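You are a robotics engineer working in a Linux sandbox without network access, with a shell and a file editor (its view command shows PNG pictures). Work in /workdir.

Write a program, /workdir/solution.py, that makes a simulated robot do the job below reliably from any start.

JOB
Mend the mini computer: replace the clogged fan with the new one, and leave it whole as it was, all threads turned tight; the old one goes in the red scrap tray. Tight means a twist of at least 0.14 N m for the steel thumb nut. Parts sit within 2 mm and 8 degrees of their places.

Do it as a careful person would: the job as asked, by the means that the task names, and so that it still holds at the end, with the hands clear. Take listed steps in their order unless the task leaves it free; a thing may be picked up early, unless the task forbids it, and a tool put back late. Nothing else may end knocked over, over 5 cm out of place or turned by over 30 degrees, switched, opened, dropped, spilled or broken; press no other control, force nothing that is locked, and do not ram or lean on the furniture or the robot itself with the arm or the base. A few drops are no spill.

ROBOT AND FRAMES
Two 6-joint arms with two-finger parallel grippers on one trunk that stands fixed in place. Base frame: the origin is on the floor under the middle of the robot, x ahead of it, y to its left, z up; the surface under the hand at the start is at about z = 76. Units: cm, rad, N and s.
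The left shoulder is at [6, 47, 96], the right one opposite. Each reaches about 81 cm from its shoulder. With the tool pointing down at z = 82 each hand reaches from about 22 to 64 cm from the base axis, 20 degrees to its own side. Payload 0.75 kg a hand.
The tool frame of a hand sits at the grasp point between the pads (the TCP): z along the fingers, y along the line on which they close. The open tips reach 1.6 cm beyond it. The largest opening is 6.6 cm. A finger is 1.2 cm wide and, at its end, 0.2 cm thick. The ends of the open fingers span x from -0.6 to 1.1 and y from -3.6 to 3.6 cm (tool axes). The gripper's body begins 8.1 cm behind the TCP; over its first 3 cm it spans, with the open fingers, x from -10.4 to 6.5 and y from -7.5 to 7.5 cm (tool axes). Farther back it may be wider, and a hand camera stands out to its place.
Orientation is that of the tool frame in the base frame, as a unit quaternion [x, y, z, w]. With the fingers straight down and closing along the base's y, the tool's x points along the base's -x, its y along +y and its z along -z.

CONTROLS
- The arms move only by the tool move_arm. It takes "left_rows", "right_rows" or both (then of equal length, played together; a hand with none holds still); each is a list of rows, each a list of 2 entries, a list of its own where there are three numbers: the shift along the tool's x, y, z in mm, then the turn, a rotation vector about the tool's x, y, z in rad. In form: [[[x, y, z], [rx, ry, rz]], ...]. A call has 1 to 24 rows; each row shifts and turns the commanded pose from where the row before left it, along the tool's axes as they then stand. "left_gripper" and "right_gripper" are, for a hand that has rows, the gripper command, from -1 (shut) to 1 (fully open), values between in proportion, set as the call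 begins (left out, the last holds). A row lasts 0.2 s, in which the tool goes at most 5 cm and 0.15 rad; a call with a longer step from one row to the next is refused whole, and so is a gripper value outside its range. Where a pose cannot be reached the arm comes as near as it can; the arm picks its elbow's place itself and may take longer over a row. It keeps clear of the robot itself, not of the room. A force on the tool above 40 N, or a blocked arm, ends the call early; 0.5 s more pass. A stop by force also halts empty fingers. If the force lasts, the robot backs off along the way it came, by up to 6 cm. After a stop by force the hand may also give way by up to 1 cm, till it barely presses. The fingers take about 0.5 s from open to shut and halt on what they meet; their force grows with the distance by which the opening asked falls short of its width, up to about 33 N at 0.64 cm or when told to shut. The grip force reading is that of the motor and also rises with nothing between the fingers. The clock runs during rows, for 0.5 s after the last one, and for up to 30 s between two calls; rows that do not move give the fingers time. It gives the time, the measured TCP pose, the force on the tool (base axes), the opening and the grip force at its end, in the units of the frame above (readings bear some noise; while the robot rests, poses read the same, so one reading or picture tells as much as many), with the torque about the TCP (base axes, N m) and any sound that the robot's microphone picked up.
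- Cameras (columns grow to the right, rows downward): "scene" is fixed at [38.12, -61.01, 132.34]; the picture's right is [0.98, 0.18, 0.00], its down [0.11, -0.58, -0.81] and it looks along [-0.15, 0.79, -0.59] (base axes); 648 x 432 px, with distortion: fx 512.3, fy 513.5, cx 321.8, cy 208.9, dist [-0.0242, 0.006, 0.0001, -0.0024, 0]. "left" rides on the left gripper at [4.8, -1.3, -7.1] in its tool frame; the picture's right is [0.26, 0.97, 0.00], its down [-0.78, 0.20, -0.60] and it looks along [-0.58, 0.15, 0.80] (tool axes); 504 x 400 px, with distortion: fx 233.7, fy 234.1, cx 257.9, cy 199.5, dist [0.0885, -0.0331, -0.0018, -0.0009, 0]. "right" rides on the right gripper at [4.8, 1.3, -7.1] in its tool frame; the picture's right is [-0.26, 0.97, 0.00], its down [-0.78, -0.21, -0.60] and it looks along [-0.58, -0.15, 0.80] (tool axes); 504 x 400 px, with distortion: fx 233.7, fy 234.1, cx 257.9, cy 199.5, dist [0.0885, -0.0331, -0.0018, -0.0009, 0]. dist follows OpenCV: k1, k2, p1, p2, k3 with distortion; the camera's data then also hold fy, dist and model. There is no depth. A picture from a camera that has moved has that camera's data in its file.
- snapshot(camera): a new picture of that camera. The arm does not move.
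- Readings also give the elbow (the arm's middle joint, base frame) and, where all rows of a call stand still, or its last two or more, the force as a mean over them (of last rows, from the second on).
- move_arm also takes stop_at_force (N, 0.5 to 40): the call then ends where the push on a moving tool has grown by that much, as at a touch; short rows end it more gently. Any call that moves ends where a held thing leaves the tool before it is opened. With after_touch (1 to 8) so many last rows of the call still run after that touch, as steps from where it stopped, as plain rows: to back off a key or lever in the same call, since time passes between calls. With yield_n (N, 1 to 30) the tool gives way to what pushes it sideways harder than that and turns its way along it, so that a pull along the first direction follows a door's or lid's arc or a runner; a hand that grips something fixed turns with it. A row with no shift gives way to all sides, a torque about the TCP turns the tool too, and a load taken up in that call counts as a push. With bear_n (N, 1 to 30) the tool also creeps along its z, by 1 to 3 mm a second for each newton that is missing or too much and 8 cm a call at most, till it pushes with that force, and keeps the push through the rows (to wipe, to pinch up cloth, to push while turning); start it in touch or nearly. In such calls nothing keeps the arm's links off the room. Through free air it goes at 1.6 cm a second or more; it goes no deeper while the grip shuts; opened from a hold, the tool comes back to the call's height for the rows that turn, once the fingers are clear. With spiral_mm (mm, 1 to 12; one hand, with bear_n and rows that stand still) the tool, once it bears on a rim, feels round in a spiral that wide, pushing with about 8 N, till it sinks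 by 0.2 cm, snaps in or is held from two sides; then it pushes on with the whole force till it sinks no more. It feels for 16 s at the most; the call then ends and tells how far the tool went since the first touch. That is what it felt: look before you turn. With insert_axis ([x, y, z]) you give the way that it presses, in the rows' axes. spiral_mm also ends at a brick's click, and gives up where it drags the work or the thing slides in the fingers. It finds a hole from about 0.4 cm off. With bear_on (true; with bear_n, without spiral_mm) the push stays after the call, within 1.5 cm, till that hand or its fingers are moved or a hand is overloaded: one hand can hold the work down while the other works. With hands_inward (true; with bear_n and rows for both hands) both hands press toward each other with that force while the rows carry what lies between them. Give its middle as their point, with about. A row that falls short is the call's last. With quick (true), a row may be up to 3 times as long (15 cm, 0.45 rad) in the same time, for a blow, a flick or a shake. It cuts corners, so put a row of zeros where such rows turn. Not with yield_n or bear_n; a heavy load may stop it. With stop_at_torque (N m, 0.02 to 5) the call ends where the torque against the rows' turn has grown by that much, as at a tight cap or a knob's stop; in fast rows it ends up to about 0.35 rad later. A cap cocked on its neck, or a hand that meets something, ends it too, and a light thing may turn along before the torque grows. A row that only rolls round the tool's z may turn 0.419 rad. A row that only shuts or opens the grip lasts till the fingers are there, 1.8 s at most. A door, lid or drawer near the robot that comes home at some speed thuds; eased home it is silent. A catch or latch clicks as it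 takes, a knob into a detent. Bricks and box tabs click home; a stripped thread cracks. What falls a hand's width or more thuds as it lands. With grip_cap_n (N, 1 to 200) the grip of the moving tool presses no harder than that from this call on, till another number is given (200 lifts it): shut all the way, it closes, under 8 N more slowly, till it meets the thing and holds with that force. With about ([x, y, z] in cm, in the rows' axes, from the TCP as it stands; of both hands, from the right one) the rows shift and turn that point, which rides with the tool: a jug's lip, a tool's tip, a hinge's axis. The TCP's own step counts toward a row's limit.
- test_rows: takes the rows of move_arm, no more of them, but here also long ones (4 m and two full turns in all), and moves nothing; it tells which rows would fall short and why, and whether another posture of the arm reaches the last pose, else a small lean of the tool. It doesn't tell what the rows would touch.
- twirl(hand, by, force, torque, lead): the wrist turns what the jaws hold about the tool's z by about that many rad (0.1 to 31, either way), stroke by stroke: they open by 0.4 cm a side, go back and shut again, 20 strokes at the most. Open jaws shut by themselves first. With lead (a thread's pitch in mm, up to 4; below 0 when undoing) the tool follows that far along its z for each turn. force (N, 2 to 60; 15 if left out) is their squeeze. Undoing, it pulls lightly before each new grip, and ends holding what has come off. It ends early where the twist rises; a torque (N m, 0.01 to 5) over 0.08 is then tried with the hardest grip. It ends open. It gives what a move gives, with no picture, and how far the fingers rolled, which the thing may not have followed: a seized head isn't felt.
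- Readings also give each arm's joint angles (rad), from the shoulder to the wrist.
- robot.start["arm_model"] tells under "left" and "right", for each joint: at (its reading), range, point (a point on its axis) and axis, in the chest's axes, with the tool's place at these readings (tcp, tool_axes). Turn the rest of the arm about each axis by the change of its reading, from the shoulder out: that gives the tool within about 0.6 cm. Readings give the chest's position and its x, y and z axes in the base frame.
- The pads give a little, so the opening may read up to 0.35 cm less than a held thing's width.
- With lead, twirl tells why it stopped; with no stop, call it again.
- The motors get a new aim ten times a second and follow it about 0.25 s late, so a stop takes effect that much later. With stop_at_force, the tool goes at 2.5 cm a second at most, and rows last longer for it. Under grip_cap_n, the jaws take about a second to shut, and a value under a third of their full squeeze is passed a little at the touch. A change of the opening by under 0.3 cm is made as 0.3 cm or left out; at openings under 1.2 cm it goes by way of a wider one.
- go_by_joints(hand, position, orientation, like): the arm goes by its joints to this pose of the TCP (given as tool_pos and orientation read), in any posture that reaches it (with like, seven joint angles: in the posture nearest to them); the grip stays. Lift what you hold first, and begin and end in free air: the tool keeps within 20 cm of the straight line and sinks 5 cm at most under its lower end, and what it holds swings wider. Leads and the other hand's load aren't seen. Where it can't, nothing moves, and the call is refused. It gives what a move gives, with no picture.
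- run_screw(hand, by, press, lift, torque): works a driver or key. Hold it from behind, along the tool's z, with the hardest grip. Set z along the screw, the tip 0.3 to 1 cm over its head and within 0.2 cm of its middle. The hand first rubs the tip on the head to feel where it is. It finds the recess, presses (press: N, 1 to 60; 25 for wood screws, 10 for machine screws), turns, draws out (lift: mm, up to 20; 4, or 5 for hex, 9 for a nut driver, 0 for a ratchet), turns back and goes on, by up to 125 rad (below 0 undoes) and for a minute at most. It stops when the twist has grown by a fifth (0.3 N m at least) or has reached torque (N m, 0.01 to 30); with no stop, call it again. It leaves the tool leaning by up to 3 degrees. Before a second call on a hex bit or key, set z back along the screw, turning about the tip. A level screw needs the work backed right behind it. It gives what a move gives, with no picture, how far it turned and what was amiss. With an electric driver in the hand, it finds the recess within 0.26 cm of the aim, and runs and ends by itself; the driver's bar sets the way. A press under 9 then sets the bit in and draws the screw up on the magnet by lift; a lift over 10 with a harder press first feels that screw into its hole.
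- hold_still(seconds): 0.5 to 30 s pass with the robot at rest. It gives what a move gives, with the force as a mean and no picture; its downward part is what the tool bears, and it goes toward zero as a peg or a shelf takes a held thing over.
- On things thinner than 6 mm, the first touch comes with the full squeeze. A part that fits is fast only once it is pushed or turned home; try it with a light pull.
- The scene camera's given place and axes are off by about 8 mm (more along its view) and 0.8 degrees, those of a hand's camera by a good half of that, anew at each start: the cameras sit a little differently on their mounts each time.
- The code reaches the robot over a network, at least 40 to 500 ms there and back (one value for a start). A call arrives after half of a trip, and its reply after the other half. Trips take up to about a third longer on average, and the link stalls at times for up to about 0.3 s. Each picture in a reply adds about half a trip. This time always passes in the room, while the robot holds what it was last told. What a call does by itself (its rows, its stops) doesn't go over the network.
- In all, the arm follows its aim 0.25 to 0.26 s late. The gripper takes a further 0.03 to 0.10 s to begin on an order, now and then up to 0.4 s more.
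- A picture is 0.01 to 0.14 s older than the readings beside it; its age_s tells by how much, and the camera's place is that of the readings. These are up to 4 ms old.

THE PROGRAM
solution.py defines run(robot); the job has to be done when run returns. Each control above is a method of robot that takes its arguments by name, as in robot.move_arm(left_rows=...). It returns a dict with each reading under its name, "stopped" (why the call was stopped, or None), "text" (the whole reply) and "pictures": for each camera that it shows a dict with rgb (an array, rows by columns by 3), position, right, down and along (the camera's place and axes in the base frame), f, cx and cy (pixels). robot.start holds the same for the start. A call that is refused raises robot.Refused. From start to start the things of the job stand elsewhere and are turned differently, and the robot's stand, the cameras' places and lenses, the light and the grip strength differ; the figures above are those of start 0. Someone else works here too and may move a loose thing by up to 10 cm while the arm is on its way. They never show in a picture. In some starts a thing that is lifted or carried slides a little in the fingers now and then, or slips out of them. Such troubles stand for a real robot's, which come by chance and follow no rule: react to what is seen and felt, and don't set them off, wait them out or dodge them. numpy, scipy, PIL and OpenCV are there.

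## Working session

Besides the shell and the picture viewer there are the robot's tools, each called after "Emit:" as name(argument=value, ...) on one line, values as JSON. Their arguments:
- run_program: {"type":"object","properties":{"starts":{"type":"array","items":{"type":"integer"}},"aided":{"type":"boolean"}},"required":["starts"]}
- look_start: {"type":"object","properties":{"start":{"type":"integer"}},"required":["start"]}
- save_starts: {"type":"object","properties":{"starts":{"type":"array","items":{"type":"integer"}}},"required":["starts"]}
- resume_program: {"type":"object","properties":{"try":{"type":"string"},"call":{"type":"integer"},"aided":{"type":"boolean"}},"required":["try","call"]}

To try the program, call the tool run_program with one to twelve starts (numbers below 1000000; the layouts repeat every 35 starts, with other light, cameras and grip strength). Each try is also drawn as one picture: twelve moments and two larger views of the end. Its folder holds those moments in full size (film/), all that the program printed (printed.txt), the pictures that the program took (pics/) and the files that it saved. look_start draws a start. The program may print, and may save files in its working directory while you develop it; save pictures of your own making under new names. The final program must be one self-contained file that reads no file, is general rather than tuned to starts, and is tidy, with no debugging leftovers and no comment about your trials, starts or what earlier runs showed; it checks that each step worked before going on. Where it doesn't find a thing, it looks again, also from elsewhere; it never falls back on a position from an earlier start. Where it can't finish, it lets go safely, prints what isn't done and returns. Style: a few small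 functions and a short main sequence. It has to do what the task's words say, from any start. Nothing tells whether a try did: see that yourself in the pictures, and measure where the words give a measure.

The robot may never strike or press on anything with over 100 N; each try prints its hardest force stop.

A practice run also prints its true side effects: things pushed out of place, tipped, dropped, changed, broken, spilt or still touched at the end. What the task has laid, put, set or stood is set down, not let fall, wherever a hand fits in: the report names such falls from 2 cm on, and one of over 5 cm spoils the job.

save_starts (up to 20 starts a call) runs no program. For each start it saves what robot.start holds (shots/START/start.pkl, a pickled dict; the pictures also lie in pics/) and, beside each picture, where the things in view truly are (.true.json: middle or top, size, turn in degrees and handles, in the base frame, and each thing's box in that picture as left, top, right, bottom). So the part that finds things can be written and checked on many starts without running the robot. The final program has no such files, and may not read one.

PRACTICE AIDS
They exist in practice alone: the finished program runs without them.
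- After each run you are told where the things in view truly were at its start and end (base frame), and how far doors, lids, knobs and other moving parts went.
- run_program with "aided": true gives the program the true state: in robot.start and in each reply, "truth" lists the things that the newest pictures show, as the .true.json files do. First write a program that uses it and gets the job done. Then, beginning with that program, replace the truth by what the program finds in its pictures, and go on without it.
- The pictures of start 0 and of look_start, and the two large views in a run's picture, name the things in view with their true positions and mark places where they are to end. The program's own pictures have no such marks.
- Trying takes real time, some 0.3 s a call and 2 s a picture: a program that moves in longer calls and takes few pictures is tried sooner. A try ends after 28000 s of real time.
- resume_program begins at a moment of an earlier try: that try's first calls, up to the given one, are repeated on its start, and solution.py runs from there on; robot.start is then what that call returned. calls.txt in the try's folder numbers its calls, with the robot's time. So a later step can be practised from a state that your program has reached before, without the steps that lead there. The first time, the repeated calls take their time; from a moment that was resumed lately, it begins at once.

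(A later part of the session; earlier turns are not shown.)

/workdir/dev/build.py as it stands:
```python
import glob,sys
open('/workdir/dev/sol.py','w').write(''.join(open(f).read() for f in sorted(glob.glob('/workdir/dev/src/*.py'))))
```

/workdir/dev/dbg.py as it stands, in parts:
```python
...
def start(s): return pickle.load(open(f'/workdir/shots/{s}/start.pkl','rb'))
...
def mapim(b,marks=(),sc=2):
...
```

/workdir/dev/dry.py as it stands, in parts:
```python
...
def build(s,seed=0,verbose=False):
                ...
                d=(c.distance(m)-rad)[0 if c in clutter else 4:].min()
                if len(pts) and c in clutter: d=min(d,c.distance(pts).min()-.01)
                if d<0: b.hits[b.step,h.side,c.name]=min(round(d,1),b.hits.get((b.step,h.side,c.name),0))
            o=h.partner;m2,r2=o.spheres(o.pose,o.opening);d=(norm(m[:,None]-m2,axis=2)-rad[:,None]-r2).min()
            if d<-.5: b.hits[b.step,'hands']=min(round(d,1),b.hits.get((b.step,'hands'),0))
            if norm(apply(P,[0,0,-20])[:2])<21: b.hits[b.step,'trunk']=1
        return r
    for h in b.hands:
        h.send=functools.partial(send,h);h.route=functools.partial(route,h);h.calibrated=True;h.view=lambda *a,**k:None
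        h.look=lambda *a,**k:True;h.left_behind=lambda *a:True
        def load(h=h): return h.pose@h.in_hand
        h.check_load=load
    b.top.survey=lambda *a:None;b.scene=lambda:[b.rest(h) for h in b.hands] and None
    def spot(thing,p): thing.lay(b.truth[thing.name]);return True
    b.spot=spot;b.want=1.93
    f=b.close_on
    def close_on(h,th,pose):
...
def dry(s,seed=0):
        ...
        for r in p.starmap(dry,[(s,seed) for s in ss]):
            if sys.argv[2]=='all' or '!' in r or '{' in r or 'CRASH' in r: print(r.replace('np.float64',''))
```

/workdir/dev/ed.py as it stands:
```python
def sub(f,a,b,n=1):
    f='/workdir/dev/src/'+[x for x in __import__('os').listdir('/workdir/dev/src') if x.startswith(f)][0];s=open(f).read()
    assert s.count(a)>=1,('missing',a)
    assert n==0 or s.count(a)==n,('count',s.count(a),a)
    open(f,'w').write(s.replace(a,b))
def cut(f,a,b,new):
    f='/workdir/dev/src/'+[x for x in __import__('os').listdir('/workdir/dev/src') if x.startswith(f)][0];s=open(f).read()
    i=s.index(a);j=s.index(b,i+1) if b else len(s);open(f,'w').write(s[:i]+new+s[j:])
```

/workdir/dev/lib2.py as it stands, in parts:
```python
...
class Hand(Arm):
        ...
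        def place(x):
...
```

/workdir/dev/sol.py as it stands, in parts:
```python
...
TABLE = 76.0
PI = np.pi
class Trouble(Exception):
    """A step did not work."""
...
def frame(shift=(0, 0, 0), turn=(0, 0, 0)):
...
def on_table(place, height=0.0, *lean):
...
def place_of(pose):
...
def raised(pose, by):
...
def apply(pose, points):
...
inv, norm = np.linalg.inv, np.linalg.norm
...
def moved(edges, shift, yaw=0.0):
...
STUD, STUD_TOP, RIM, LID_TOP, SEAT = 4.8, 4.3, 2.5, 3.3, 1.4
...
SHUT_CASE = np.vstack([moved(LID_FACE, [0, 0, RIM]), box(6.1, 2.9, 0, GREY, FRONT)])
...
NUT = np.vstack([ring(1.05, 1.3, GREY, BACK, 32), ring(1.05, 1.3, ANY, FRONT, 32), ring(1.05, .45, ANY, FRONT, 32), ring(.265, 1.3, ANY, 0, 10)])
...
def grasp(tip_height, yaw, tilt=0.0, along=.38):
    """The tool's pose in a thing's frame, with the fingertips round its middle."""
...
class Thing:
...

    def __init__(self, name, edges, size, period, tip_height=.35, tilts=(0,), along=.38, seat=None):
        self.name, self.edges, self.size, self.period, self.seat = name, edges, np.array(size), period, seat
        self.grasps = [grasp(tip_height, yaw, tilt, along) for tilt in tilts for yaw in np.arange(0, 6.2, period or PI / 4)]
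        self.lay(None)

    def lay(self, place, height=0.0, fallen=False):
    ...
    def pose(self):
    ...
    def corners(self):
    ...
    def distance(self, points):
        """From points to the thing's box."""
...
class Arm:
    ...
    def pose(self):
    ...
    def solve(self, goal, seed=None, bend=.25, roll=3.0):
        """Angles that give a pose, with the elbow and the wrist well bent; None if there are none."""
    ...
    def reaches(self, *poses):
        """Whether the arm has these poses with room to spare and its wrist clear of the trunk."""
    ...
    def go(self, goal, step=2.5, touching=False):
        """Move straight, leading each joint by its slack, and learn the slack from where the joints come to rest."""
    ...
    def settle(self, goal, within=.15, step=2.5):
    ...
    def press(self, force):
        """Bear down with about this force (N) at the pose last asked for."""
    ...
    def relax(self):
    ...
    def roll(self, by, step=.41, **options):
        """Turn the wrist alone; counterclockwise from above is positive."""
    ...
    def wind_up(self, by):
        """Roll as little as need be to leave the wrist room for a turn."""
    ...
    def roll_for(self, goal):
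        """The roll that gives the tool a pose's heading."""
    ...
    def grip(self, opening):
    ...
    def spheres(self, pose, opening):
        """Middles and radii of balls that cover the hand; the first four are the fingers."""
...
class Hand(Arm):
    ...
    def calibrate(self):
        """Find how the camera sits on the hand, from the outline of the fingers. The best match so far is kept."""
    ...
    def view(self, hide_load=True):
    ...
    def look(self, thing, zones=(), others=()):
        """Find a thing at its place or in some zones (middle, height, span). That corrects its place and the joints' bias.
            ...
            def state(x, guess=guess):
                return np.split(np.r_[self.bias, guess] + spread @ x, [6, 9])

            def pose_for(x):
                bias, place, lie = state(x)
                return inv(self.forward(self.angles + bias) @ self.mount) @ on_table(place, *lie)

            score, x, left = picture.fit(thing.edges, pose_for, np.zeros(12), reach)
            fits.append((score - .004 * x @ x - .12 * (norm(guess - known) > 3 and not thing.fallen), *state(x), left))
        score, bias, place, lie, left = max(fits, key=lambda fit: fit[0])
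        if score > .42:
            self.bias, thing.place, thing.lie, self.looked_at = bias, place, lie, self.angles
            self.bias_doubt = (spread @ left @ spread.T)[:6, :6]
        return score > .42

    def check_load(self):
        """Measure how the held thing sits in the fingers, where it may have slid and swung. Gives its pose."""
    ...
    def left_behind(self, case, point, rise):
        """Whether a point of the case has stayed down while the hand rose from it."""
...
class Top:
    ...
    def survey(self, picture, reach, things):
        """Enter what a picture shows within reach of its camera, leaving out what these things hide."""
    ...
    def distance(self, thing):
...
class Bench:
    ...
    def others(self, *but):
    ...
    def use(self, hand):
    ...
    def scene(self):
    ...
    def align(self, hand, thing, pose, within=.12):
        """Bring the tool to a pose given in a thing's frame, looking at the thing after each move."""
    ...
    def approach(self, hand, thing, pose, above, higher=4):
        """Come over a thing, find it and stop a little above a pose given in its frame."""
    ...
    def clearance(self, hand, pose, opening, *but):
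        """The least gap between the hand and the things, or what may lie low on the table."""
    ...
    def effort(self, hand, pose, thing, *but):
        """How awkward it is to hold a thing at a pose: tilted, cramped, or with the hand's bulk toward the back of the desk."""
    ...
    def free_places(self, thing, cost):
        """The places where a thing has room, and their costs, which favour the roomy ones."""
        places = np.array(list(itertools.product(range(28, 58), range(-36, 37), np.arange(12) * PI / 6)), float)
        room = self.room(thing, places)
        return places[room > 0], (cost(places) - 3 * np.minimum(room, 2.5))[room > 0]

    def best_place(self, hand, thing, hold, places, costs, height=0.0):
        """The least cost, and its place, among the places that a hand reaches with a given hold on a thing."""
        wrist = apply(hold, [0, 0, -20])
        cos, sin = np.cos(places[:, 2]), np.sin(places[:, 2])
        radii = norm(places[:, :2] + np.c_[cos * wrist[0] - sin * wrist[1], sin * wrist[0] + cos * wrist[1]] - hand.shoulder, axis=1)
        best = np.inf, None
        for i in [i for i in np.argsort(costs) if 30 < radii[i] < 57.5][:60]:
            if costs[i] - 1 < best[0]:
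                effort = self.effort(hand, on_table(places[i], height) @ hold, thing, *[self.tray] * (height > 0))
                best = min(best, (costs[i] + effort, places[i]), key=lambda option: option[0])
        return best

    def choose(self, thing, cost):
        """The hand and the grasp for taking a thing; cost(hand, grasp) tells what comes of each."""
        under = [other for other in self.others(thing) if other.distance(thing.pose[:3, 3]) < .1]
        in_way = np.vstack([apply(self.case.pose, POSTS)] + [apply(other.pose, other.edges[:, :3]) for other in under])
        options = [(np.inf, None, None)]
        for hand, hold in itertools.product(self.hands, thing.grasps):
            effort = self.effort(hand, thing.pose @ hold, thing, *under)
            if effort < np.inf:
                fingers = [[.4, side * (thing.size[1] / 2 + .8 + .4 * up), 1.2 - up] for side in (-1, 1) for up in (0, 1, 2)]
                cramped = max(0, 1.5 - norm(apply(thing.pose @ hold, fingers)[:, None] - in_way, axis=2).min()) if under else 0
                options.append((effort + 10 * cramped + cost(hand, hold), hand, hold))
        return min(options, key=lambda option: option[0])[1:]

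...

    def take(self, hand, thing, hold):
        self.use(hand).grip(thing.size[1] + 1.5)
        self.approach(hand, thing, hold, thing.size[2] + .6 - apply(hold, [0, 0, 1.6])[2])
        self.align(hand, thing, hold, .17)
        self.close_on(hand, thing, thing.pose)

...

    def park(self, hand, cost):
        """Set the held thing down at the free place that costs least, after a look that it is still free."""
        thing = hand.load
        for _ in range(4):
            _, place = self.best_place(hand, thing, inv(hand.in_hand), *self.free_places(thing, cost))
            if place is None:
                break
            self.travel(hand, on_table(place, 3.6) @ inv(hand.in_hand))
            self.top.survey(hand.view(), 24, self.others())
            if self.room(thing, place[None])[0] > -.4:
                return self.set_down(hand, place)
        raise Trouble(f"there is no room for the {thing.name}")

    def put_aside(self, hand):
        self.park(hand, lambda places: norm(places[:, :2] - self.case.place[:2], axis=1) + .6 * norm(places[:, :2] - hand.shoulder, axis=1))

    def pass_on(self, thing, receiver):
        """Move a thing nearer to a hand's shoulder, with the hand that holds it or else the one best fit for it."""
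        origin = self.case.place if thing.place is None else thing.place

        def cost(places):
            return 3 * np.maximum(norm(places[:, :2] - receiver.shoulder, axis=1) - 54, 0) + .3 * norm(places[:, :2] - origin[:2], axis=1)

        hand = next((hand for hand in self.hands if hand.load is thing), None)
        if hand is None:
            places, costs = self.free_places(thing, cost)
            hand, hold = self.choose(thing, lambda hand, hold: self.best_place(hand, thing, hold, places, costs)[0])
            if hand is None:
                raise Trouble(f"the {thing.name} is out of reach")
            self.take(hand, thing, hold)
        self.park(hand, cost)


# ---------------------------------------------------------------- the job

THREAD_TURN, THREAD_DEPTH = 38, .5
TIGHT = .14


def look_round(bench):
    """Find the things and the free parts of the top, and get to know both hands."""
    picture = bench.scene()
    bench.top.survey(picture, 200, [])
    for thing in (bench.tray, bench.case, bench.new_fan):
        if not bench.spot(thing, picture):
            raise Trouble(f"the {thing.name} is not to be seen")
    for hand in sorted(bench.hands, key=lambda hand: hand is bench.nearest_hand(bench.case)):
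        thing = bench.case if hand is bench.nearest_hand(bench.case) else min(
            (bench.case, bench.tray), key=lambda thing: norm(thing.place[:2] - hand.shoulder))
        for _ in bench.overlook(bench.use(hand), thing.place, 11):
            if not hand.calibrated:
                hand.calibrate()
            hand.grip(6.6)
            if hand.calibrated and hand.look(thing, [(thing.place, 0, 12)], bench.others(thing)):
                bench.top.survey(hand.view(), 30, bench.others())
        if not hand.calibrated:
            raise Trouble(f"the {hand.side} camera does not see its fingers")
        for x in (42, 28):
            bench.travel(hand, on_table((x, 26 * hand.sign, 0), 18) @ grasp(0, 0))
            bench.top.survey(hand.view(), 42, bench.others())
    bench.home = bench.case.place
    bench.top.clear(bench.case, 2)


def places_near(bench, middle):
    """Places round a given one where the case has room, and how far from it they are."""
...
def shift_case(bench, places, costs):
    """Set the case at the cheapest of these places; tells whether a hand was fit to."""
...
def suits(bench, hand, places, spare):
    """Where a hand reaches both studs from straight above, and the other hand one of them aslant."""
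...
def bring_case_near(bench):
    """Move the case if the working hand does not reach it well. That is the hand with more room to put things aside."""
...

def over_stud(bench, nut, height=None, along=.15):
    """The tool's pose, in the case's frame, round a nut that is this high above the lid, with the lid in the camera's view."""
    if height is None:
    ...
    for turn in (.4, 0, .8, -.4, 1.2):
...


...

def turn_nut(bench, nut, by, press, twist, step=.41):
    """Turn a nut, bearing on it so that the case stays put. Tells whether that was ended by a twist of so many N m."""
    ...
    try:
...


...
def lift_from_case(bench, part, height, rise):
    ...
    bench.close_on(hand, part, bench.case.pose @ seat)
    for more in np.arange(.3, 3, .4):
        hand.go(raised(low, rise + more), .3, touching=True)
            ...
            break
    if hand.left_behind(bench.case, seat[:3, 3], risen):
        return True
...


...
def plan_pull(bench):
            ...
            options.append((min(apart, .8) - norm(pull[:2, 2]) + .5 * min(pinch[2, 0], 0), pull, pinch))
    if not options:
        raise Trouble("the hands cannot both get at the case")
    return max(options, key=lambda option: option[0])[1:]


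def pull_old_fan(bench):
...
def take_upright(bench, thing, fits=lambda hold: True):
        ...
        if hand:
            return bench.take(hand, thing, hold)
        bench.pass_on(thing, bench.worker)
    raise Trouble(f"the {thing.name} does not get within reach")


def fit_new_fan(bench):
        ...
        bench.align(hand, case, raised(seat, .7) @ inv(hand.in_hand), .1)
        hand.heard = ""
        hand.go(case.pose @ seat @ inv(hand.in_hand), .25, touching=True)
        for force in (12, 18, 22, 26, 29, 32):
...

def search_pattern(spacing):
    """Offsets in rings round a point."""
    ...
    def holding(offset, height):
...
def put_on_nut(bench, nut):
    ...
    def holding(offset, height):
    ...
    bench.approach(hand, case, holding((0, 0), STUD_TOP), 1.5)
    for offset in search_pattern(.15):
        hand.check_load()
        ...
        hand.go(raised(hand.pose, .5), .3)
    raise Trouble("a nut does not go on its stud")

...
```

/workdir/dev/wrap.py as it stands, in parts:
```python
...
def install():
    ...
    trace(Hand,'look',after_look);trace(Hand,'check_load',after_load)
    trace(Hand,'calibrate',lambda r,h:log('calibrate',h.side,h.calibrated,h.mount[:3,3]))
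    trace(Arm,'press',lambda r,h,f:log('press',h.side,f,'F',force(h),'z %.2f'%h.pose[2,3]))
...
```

View /workdir/dev/o.png

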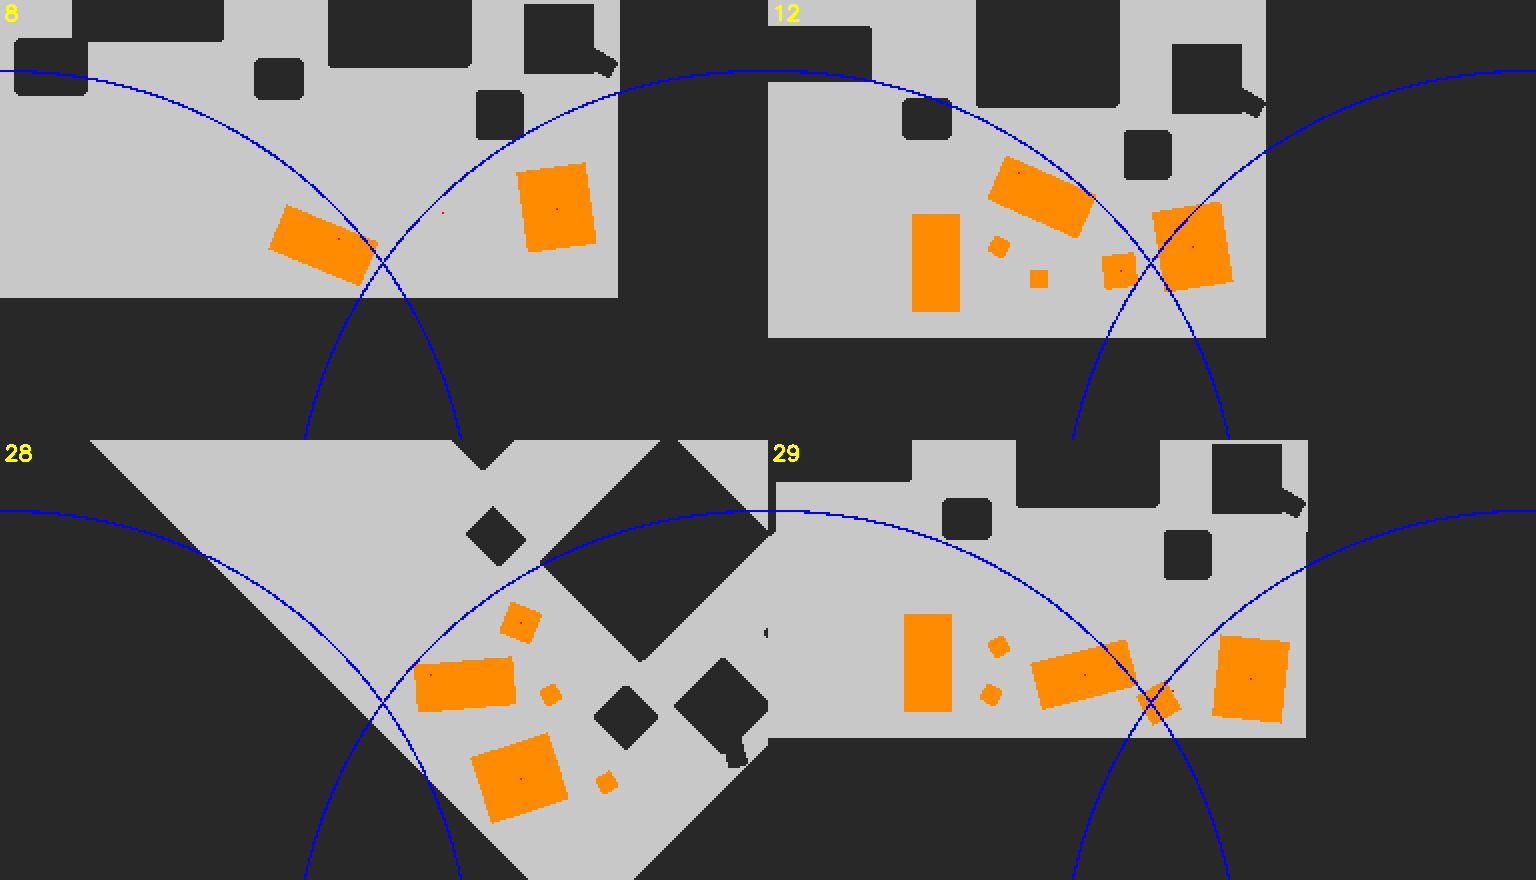

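```bash
cd /workdir/dev; cat > t6.py <<'E'
import dry,sol
from dbg import *
keep={}
B=dry.build
def build(*a,**k): keep['b']=B(*a,**k);return keep['b']
dry.build=build;dry.dry(12);b=keep['b']
case,worker,helper=b.case,b.worker,b.worker.partner
print(case.place)
def count(case_pose):
    pulls = [grasp(SEAT + .35, yaw, tilt) for yaw in (PI / 2, -PI / 2) for tilt in (0, .25, -.25, .5, -.5)]
    pinches = [frame([end * STUD, 0, 3.6], [0, 0, yaw]) @ frame(turn=[0, PI + tilt, 0]) @ frame([-.38, 0, -1.1])
               for end in (1, -1) for yaw in np.arange(24) * PI / 12 for tilt in (.5, .65, .8, -.7, -.85, -1)]
    pulls,pinches=([p for p in poses if hand.reaches(case_pose@p,raised(case_pose@p,6))] for hand,poses in ((worker,pulls),(helper,pinches)))
    best=-9
    for pull, pinch in itertools.product(pulls, pinches):
        middles, radii = helper.spheres(pinch, .5)
        best=max(best,min((norm(middles[:, None] - others, axis=2) - radii[:, None] - sizes).min() for others, sizes in (worker.spheres(raised(pull, rise), 4.8) for rise in (0, 2, 4, 6))))
    return len(pulls),len(pinches),round(best,1)
print(count(case.pose))
for x,y in ((48,13),(45,13),(42,13),(40,10),(40,16),(34,18),(44,6)):
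    print(x,y,round(norm([x-6,y+47])),[count(on_table((x,y,a))) for a in np.arange(6)*PI/6])
E
python t6.py | sed 's/np.float64//g'
```

```text
[48.23 13.64 -1.99]
(2, 16, (0.5))
48 13 73 [(8, 14, (1.6)), (5, 17, (1.4)), (2, 19, (0.7)), (7, 18, (1.1)), (8, 8, (1.2)), (10, 7, (1.0))]
45 13 72 [(8, 17, (1.6)), (4, 21, (1.0)), (3, 24, (1.2)), (8, 23, (1.4)), (10, 19, (1.6)), (10, 15, (1.3))]
42 13 70 [(10, 25, (1.4)), (4, 26, (1.0)), (3, 28, (1.2)), (10, 28, (1.4)), (10, 26, (1.6)), (10, 25, (1.3))]
40 10 66 [(9, 44, (1.2)), (3, 42, (1.0)), (4, 42, (1.2)), (10, 51, (1.6)), (10, 50, (1.6)), (10, 43, (1.5))]
40 16 72 [(10, 17, (1.4)), (5, 22, (1.1)), (4, 23, (1.4)), (10, 21, (1.4)), (10, 17, (1.6)), (10, 15, (1.3))]
34 18 71 [(10, 14, (0.8)), (4, 17, (1.0)), (5, 17, (1.2)), (10, 19, (1.4)), (10, 21, (1.6)), (10, 17, (1.3))]
44 6 65 [(6, 56, (1.6)), (3, 59, (1.3)), (4, 60, (1.6)), (6, 60, (1.6)), (8, 56, (1.2)), (8, 55, (1.6))]
```

```bash
cd /workdir/dev; cat >> t6.py <<'E'
pulls = [grasp(SEAT + .35, yaw, tilt) for yaw in (PI / 2, -PI / 2) for tilt in (0, .25, -.25, .5, -.5)]
pinches = [frame([end * STUD, 0, 3.6], [0, 0, yaw]) @ frame(turn=[0, PI + tilt, 0]) @ frame([-.38, 0, -1.1])
               for end in (1, -1) for yaw in np.arange(24) * PI / 12 for tilt in (.5, .65, .8, -.7, -.85, -1)]
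for hand,poses in ((worker,pulls),(helper,pinches)):
    for p in poses:
        P=case.pose@p
        if hand.reaches(P,raised(P,6)):
            m,r=hand.spheres(P,5)
            print(hand.side,p[:3,3],p[:3,2],'%.2f'%p[2,0],round(b.clearance(hand,P,5,case),1),round((m[4:,2]-r[4:]).min()-TABLE,1),[(t.name,round((t.distance(m)-r).min(),1)) for t in b.others(case) if (t.distance(m)-r).min()<1])
        elif hand is worker: print('no',p[:3,2],hand.solve(P),hand.solve(raised(P,6)))
E
sed -i 's/^for x,y in.*/for x,y in ():/' t6.py; python t6.py | sed 's/np.float64//g'
```

```text
[48.23 13.64 -1.99]
(2, 16, (0.5))
left [0.   0.38 3.35] [ 0.  0. -1.] -0.00 6.2 9.5 []
no [-0.   -0.25 -0.97] [0.64 1.14 0.58 0.06 1.66 0.23] [0.64 1.09 0.47 0.06 1.82 0.24]
left [-0.   -0.03  3.52] [ 0.    0.25 -0.97] -0.25 5.8 8.2 []
no [-0.   -0.48 -0.88] None None
no [ 0.    0.48 -0.88] [ 0.73  0.61  1.7  -0.4   0.38  0.65] [ 0.73  0.49  1.67 -0.3   0.52  0.53]
no [ 0. -0. -1.] [ 0.67  0.83  1.17 -0.    1.14 -2.89] [ 0.67  0.75  1.12 -0.    1.28 -2.89]
no [-0.    0.25 -0.97] [ 0.7   0.68  1.49 -0.1   0.73 -2.79] [ 0.7   0.58  1.45 -0.09  0.88 -2.81]
no [ 0.   -0.25 -0.97] [ 0.65  1.08  0.69  0.06  1.61 -2.92] [ 0.65  1.02  0.61  0.06  1.76 -2.91]
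no [-0.    0.48 -0.88] [ 0.73  0.6   1.73 -0.43  0.36 -2.46] [ 0.73  0.47  1.71 -0.31  0.5  -2.59]
no [ 0.   -0.48 -0.88] None None
right [5.74 0.25 4.25] [-0.58 -0.16 -0.8 ] 0.61 2.1 4.5 []
right [5.82 0.27 4.09] [-0.69 -0.19 -0.7 ] 0.72 0.0 2.4 [('tray', (0.2))]
right [ 5.21 -0.41  4.61] [-0.53  0.53 -0.66] -0.75 1.7 4.1 []
right [ 5.31 -0.51  4.51] [-0.6   0.6  -0.54] -0.84 0.2 2.6 []
right [ 5.16 -0.21  4.69] [-0.56  0.32 -0.76] -0.64 3.2 5.6 []
right [ 5.3  -0.29  4.61] [-0.65  0.38 -0.66] -0.75 1.7 4.1 []
right [ 5.2  -0.11  4.69] [-0.62  0.17 -0.76] -0.64 3.2 5.6 []
right [ 5.22 -0.    4.69] [-0.64  0.   -0.76] -0.64 3.2 5.6 []
right [5.2  0.11 4.69] [-0.62 -0.17 -0.76] -0.64 3.2 5.6 []
right [5.36 0.15 4.61] [-0.73 -0.19 -0.66] -0.75 1.7 4.1 []
right [5.5  0.19 4.51] [-0.81 -0.22 -0.54] -0.84 0.2 2.6 [('tray', (0.4))]
right [5.3  0.29 4.61] [-0.65 -0.38 -0.66] -0.75 1.7 4.1 []
right [5.42 0.36 4.51] [-0.73 -0.42 -0.54] -0.84 0.2 2.6 [('tray', (0.4))]
right [ 5.55 -0.75  4.09] [-0.51  0.51 -0.7 ] 0.72 0.0 2.4 []
right [ 5.64 -0.48  4.25] [-0.52  0.3  -0.8 ] 0.61 2.1 4.5 []
right [ 5.71 -0.53  4.09] [-0.62  0.36 -0.7 ] 0.72 0.0 2.4 []
```

```bash
cd /workdir/dev; python - <<'E'
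from ed import *
cut('g','    def best_place','    def choose','''    def best_place(self, hand, thing, hold, places, costs, height=0.0, receiver=None):
        """The least cost, and its place, among the places that a hand reaches with a given hold on a thing,
        and from where the receiver, if there is one, can take it."""
        wrist = apply(hold, [0, 0, -20])
        radii = np.abs((places[:, :2] - hand.shoulder) @ [1, 1j] + complex(*wrist[:2]) * np.exp(1j * places[:, 2]))
        order, best = [i for i in np.argsort(costs) if 30 < radii[i] < 57.5], (np.inf, None)
        for i in [order[rank] for rank in np.unique(np.geomspace(1, 9999, 150).astype(int) - 1) if rank < len(order)]:
            if costs[i] - 1 < best[0]:
                pose = on_table(places[i], height)
                cost = costs[i] + self.effort(hand, pose @ hold, thing, *[self.tray] * (height > 0))
                if receiver and cost < best[0]:
                    cost += min(self.effort(receiver, pose @ other, thing) for other in thing.grasps) + 1
                best = min(best, (cost, places[i]), key=lambda option: option[0])
        return best

''')
sub('g','def park(self, hand, cost):','def park(self, hand, cost, receiver=None):')
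sub('g','*self.free_places(thing, cost))\n            if place is None','*self.free_places(thing, cost), receiver=receiver)\n            if place is None')
cut('g','    def put_aside',None,'''    def put_aside(self, hand):
        """Park the held thing near the case and the hand; while the lid is on, where it leaves the most room for that."""
        wanted, _ = self.free_places(self.lid, lambda places: 0)
        wanted = wanted[(norm(wanted[:, :2] - hand.shoulder, axis=1) < 56) & (self.lid.place is None and hand.load in self.nuts)]

        def cost(places):
            in_way = sum(norm(places[:, :2] - place[:2], axis=1) < 7 for place in wanted) / max(len(wanted), 1)
            return norm(places[:, :2] - self.case.place[:2], axis=1) + .6 * norm(places[:, :2] - hand.shoulder, axis=1) + 25 * in_way

        self.park(hand, cost)

    def pass_on(self, thing, receiver):
        """Move a thing to where the receiver takes it more easily; with the receiver itself, if it can."""
        origin = self.case.place if thing.place is None else thing.place

        def cost(places):
            return 2 * np.maximum(norm(places[:, :2] - receiver.shoulder, axis=1) - 54, 0) + .3 * norm(places[:, :2] - origin[:2], axis=1)

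        hand = next((hand for hand in self.hands if hand.load is thing), None)
        if hand is None:
            places, costs = self.free_places(thing, cost)
            hand, hold = self.choose(thing, lambda hand, hold: self.best_place(hand, thing, hold, places, costs)[0] + 30 * (hand is not receiver))
            if hand is None:
                raise Trouble(f"the {thing.name} is out of reach")
            self.take(hand, thing, hold)
        self.park(hand, cost, receiver)
''')
# job
cut('h','    picture = bench.scene()\n    bench.top.survey','    for hand in sorted(bench.hands','''    picture = bench.scene()
    bench.top.survey(picture, 200, [])
    for thing in bench.others():
        thing.lay(None)
    for thing in (bench.tray, bench.case, bench.new_fan):
        if not bench.spot(thing, picture):
            raise Trouble(f"the {thing.name} is not to be seen")
''')
sub('h','''            if not hand.calibrated:
                hand.calibrate()''','''            if hand.mount_score < .8:
                hand.calibrate()''')
sub('h','if hand.calibrated and hand.look','if hand.mount_score and hand.look')
sub('h','        if not hand.calibrated:\n            raise','        if not hand.mount_score:\n            raise')
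cut('h','def over_stud','def turn_nut','''def nut_height(bench, nut):
    return THREAD_DEPTH * np.clip(bench.undone[nut] / THREAD_TURN, 0, 1)


def over_stud(bench, nut, height, along=.15):
    """The tool's pose, in the case's frame, round a nut that is this high above the lid, with the lid in the camera's view."""
    for turn in (.4, 0, .8, -.4, 1.2):
        pose = raised(frame(nut.seat), height) @ grasp(.35, (nut.seat[0] < 0) * PI + bench.worker.sign * turn, along=along)
        if bench.worker.solve(bench.case.pose @ pose, roll=2.7) is not None:
            return pose
    raise Trouble("a nut is out of reach")


def pinch_nut(hand, nut):
    hand.grip(0)
    if not 1.7 < hand.opening < 2.3:
        nut.lay(place_of(hand.pose), LID_TOP, fallen=True)
        raise Trouble("the fingers missed the nut")


def come_to_nut(bench, nut):
    hand = bench.use(bring_case_near(bench))
    pose = over_stud(bench, nut, nut_height(bench, nut))
    hand.grip(3.6)
    bench.approach(hand, bench.case, pose, 1.7)
    hand.settle(bench.case.pose @ pose, .2, .5)
    pinch_nut(hand, nut)


def regrip(bench, nut, turn):
    """Let go of the nut, centre the hand on it anew and take it again, ready for a turn."""
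    hand, case, height = bench.worker, bench.case, nut_height(bench, nut)
    pose = over_stud(bench, nut, height)
    hand.press(0)
    hand.grip(3.3)
    hand.roll(hand.roll_for(case.pose @ pose))
    case.edges = np.vstack([SHUT_CASE, moved(NUT, np.add(nut.seat, [0, 0, height]))])
    try:
        bench.align(hand, case, pose, .17)
    finally:
        case.edges = SHUT_CASE
    hand.wind_up(turn)
    pinch_nut(hand, nut)


''')
sub('h','''    for more in np.arange(.3, 3, .4):''','''    hand.heard = ""
    for more in np.arange(.3, 3, .4):''')
sub('h','    if hand.left_behind(bench.case','    if "pop" in hand.heard or hand.left_behind(bench.case')
sub('h','''    if not options:
        raise Trouble("the hands cannot both get at the case")''','''    if not options:
        places, costs = places_near(bench, case.place)
        fit = suits(bench, worker, places, 2.5) & (np.abs(places[:, 2] - case.place[2]) > .4)
        shift_case(bench, places[fit], costs[fit])
        raise Trouble("the hands could not both get at the case where it stood")''')
cut('h','    for offset in search_pattern(.15):','    raise Trouble("a nut does not go','''    for tries, offset in enumerate(search_pattern(.15)):
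        hand.check_load()
        bench.align(hand, case, holding(offset, STUD_TOP + .35), .08)
        hand.go(case.pose @ holding(offset, STUD_TOP - .55), .25, touching=True)
        hand.press(6)
        hand.roll(.25)
        hand.roll(-.25)
        hand.look(case)
        if hand.check_load()[2, 3] < TABLE + STUD_TOP - .4 + .008 * tries:
            hand.load = None
            return hand.relax()
        hand.relax()
        hand.go(raised(hand.pose, .5), .3)
''')
sub('h','''                bench.take(hand, thing, hold)
                bench.put_aside(hand)''','''                top = apply(thing.pose, thing.corners()[::2])[:, 2].max() - TABLE
                bench.take(hand, thing, hold)
                hand.go(on_table(place_of(hand.pose @ hand.in_hand), top) @ inv(hand.in_hand), .3, touching=True)
                bench.put_aside(hand)''')
sub('g','    def take(self, hand, thing, hold):\n        self.use(hand).grip(thing.size[1] + 1.5)','    def take(self, hand, thing, hold):\n        self.use(hand).grip(thing.size[1] + 1.5)')
sub('e','.12 * (norm(guess - known) > 3 and not thing.fallen)','.12 * (norm(guess - known) > 3 or thing.fallen)')
sub('b','tip_height=.35, tilts','tip_height=.28, tilts')
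E
sed -i 's/h.calibrated=True/h.mount_score=1/' dry.py; sed -i 's/h.calibrated,/h.mount_score,/' wrap.py; python build.py; time python dry.py 0 all
```

```text
0 l l:nut(36,14) l:nut(37,20) l:lid(40,28) pull-0.5/0.6 l:old fan(37,-3) r:old fan(39,-14) 
1 l l:nut(33,15) l:nut(31,21) l:lid(42,23) pull0.5/0.6 l:old fan(34,-1) r:old fan(35,-19) 
2 l l:nut(36,27) l:nut(35,10) l:lid(46,25) pull0.5/0.6 l:old fan(37,-6) r:old fan(41,-17) l:new fan(37,3) 
3 l l:nut(35,13) l:nut(35,5) l:lid(35,22) pull0.5/0.6 l:old fan(33,-6) 
4 l l:nut(32,16) l:nut(34,10) l:lid(35,27) pull0.5/0.6 l:old fan(39,-4) r:old fan(35,-15) 
5 l l:nut(32,11) l:nut(30,6) l:lid(35,19) pull-0.2/0.6 l:old fan(32,-9) r:new fan(43,-3) l:new fan(47,12) 
6 l l:case(42,5) l:nut(35,10) l:nut(31,5) l:lid(37,18) pull0.5/0.6 l:old fan(32,-1) r:old fan(36,-20) l:new fan(31,-1) l:case(44,4) 
7 l l:case(39,2) l:nut(36,10) l:nut(36,16) l:lid(40,24) pull0.5/0.6 l:old fan(37,-11) r:old fan(52,-3) r:case(37,-5) 
8 l l:nut(40,16) l:nut(41,22) l:lid(51,17) pull0.5/0.6 l:old fan(40,-10) r:old fan(46,-21) l:new fan(45,28) l:case(42,8) 
9 l l:case(42,14) l:nut(31,17) l:nut(32,11) l:lid(36,25) pull0.2/0.6 l:old fan(30,-3) r:old fan(37,-10) l:case(43,16) 
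10 l l:nut(36,18) l:nut(40,14) l:lid(40,26) pull0.5/0.6 l:old fan(52,6) r:new fan(36,-2) 
11 l l:nut(34,14) l:nut(31,19) l:lid(38,24) pull0.5/0.6 l:old fan(32,-2) r:old fan(38,-12) l:case(40,7) 
12 l l:case(48,13) l:nut(39,15) l:nut(43,19) l:lid(40,27) l:case(48,12) !scrap old fan: the hands could not both get at the case where it stood pull-0.2/0.6 l:old fan(35,9) r:old fan(42,-5) l:case(51,16) 
13 l l:nut(36,20) l:nut(35,15) l:lid(40,27) pull0.2/0.6 l:old fan(37,-7) r:old fan(37,-18) 
14 l l:case(41,3) l:nut(32,8) l:nut(31,15) l:lid(35,23) pull0.5/0.6 l:old fan(31,1) r:old fan(35,-15) l:case(43,-1) 
15 l l:nut(31,13) l:nut(31,19) l:lid(39,22) pull-0.5/0.6 l:old fan(39,-5) r:old fan(36,-14) l:new fan(45,12) 
16 l l:nut(32,14) l:nut(33,7) l:lid(36,22) pull0.5/0.6 l:old fan(40,-5) r:old fan(34,-18) 
17 l l:nut(39,10) l:nut(31,22) l:lid(41,27) pull0.5/-0.8 l:old fan(35,-3) 
18 l l:nut(36,20) l:nut(37,5) l:lid(40,28) pull0.5/0.6 l:old fan(38,-6) 
19 l l:nut(32,16) l:nut(37,19) l:lid(35,27) pull-0.2/0.6 l:old fan(31,1) r:old fan(37,-18) l:new fan(32,0) 
20 l l:nut(38,12) l:nut(41,6) l:lid(37,22) pull-0.5/0.6 l:old fan(34,-12) 
21 l r:case(32,2) l:nut(31,14) l:nut(36,11) l:lid(35,22) pull0.5/0.6 l:old fan(47,6) l:new fan(47,21) 
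22 l l:nut(31,19) l:nut(30,25) l:lid(40,21) pull0.5/0.6 l:old fan(37,-7) {('scrap_old_fan', 'trunk'): 1}
23 l l:case(33,0) l:nut(30,9) l:nut(31,15) l:lid(35,23) pull0.5/0.6 l:old fan(47,0) 
24 l l:nut(31,17) l:nut(29,12) l:lid(37,23) pull0.5/0.6 l:old fan(35,-12) r:new fan(30,-2) 
25 l l:nut(34,17) l:nut(47,18) l:lid(36,25) pull0.5/0.6 l:old fan(30,6) l:new fan(33,-3) l:case(42,11) 
26 l l:nut(31,18) l:nut(31,24) l:lid(35,32) pull0.5/0.6 l:old fan(34,-1) r:old fan(35,-19) l:new fan(32,0) {('scrap_old_fan', 'trunk'): 1}
27 l l:nut(36,15) l:nut(37,9) l:lid(40,25) pull0.5/0.6 l:old fan(36,-1) r:old fan(41,-16) l:new fan(37,2) 
28 r r:case(41,-9) r:nut(41,-21) r:nut(35,-8) !take off lid: there is no room for the lid !take off lid: there is no room for the lid !take off lid: there is no room for the lid !take off lid: there is no room for the lid !take off lid: there is no room for the lid !take off lid: there is no room for the lid !take off lid: there is no room for the lid !Not done: take off lid, scrap old fan, fit new fan, put on lid, screw  
29 l l:nut(41,19) l:nut(51,12) l:lid(45,27) pull-0.5/0.6 l:old fan(49,-4) r:old fan(43,-12) r:new fan(40,-2) l:new fan(51,19) 
30 l l:nut(33,17) l:nut(31,23) l:lid(37,29) pull-0.2/0.6 l:old fan(32,0) r:old fan(31,-18) l:new fan(33,1) 
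31 l l:case(42,9) l:nut(36,19) l:nut(35,9) l:lid(46,21) pull0.5/0.6 l:old fan(37,-3) r:old fan(40,-14) l:new fan(36,2) l:case(44,7) 
32 l l:nut(32,11) l:nut(33,5) l:lid(35,21) pull0.5/0.6 l:old fan(31,-1) r:old fan(36,-19) l:new fan(31,-1) 
33 l l:nut(33,17) l:nut(36,9) l:lid(36,25) pull0.5/0.6 l:old fan(34,-1) r:old fan(36,-13) 
34 l l:nut(31,10) l:nut(33,16) l:lid(35,24) pull0.5/0.6 l:old fan(37,-6) r:old fan(35,-17) 
real	4m19.691s
user	7m42.483s
sys	0m9.272s
```

```bash
cd /workdir/dev; cat > t7.py <<'E'
import dry,sol
from dbg import *
keep={}
B=dry.build
def build(*a,**k): keep['b']=B(*a,**k);return keep['b']
dry.build=build;dry.dry(28);b=keep['b'];h=b.worker
ims=[mapim(b).copy()]
for n in b.nuts: n.lay(None)
places = np.array(list(itertools.product(range(22, 62), range(-42, 37), np.arange(12) * PI / 12)), float)
room=b.room(b.lid,places);r=norm(places[:,:2]-h.shoulder,axis=1)
for lim in (54,56,57.5,59,60): 
    k=np.where(r<lim,room,-9).argmax();print(lim,places[k],room[k])
print(os.listdir('/workdir/runs')and[d for d in os.listdir('/workdir/runs') if 'start28' in d])
ims.append(cv2.resize(start(28)['pictures']['scene']['rgb'][...,::-1],(660,440)))
cv2.imwrite('o.png',np.hstack(ims))
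E
python t7.py
```

```text
Traceback (most recent call last):
  File "/workdir/dev/t7.py", line 10, in <module>
    room=b.room(b.lid,places);r=norm(places[:,:2]-h.shoulder,axis=1)
  File "/workdir/dev/sol.py", line 732, in room
    return self.top.room(np.dstack([spots.real, spots.imag]), self.others(thing), thing).min(0) - .8
           ~~~~~~~~~~~~~^^^^^^^^^^^^^^^^^^^^^^^^^^^^^^^^^^^^^^^^^^^^^^^^^^^^^^^^^^^^^^^^
  File "/workdir/dev/sol.py", line 606, in room
    return Picture.read(room, (points[..., 1::-1] - self.CORNER[::-1]) / self.CELL)
           ~~~~~~~~~~~~^^^^^^^^^^^^^^^^^^^^^^^^^^^^^^^^^^^^^^^^^^^^^^^^^^^^^^^^^^^^
  File "/workdir/dev/sol.py", line 188, in read
    return cv2.remap(image, pixels.astype(np.float32), None, cv2.INTER_LINEAR, borderMode=cv2.BORDER_REPLICATE)
           ~~~~~~~~~^^^^^^^^^^^^^^^^^^^^^^^^^^^^^^^^^^^^^^^^^^^^^^^^^^^^^^^^^^^^^^^^^^^^^^^^^^^^^^^^^^^^^^^^^^^
cv2.error: OpenCV(4.12.0) /io/opencv/modules/imgproc/src/imgwarp.cpp:1713: error: (-215:Assertion failed) dst.cols < SHRT_MAX && dst.rows < SHRT_MAX && src.cols < SHRT_MAX && src.rows < SHRT_MAX in function 'remap'
```

View /workdir/dev/o.png

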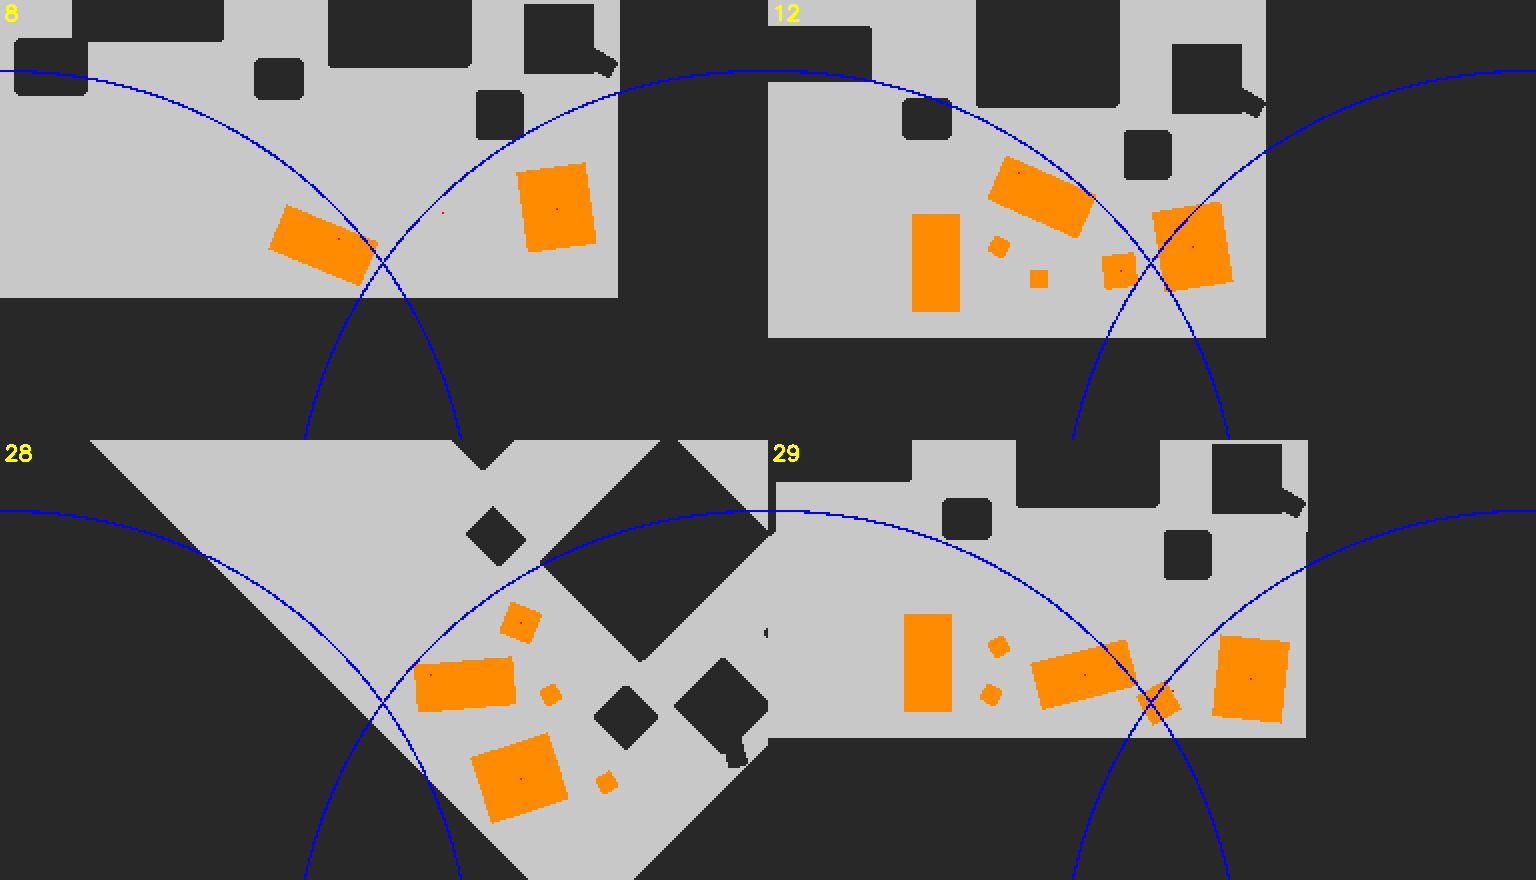

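```bash
cd /workdir/dev; sed -i 's/range(22, 62), range(-42, 37)/range(20, 62), range(-44, 10)/' t7.py; python t7.py
```

```text
54 [ 27.   -31.     2.36] 1.7643154
56 [ 27.   -31.     2.36] 1.7643154
57.5 [ 27.   -31.     2.36] 1.7643154
59 [ 27.   -31.     2.36] 1.7643154
60 [ 27.   -31.     2.36] 1.7643154
['032_start28']
```

View /workdir/dev/o.png

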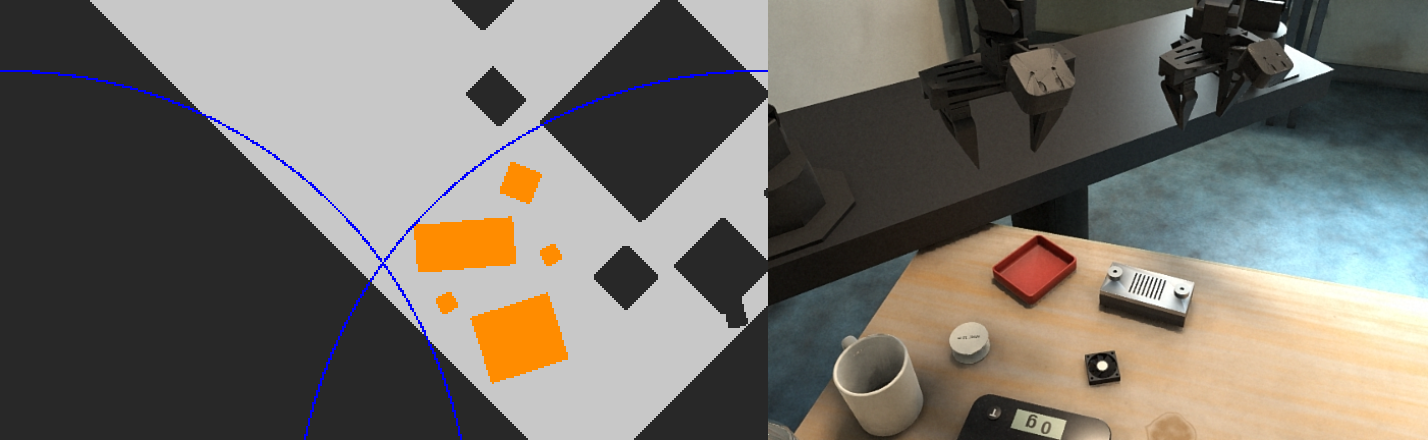

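```bash
cd /workdir/dev; python - <<'E'
from ed import *
sub('g','range(28, 58)','range(24, 58)')
sub('g','if 30 < radii[i] < 57.5','if 24 < radii[i] < 57.5')
E
python build.py; python dry.py 0 all 28 22; python dry.py 1 all 28 12
```

```text
28 r r:case(41,-9) r:nut(41,-21) r:nut(35,-8) r:lid(26,-30) pull0.5/0.6 r:old fan(30,-17) r:case(43,-5) 
22 l l:nut(31,19) l:nut(30,25) l:lid(40,21) pull0.5/0.6 l:old fan(37,-7) {('scrap_old_fan', 'trunk'): 1}
28 r r:case(41,-9) r:nut(41,-21) r:nut(35,-8) r:lid(26,-30) pull0.5/0.6 r:old fan(30,-17) 
12 l l:case(48,13) l:nut(39,15) l:nut(43,20) l:lid(40,28) l:case(47,12) !scrap old fan: the hands could not both get at the case where it stood pull0.5/0.6 l:old fan(42,-5) l:case(51,16) 
```

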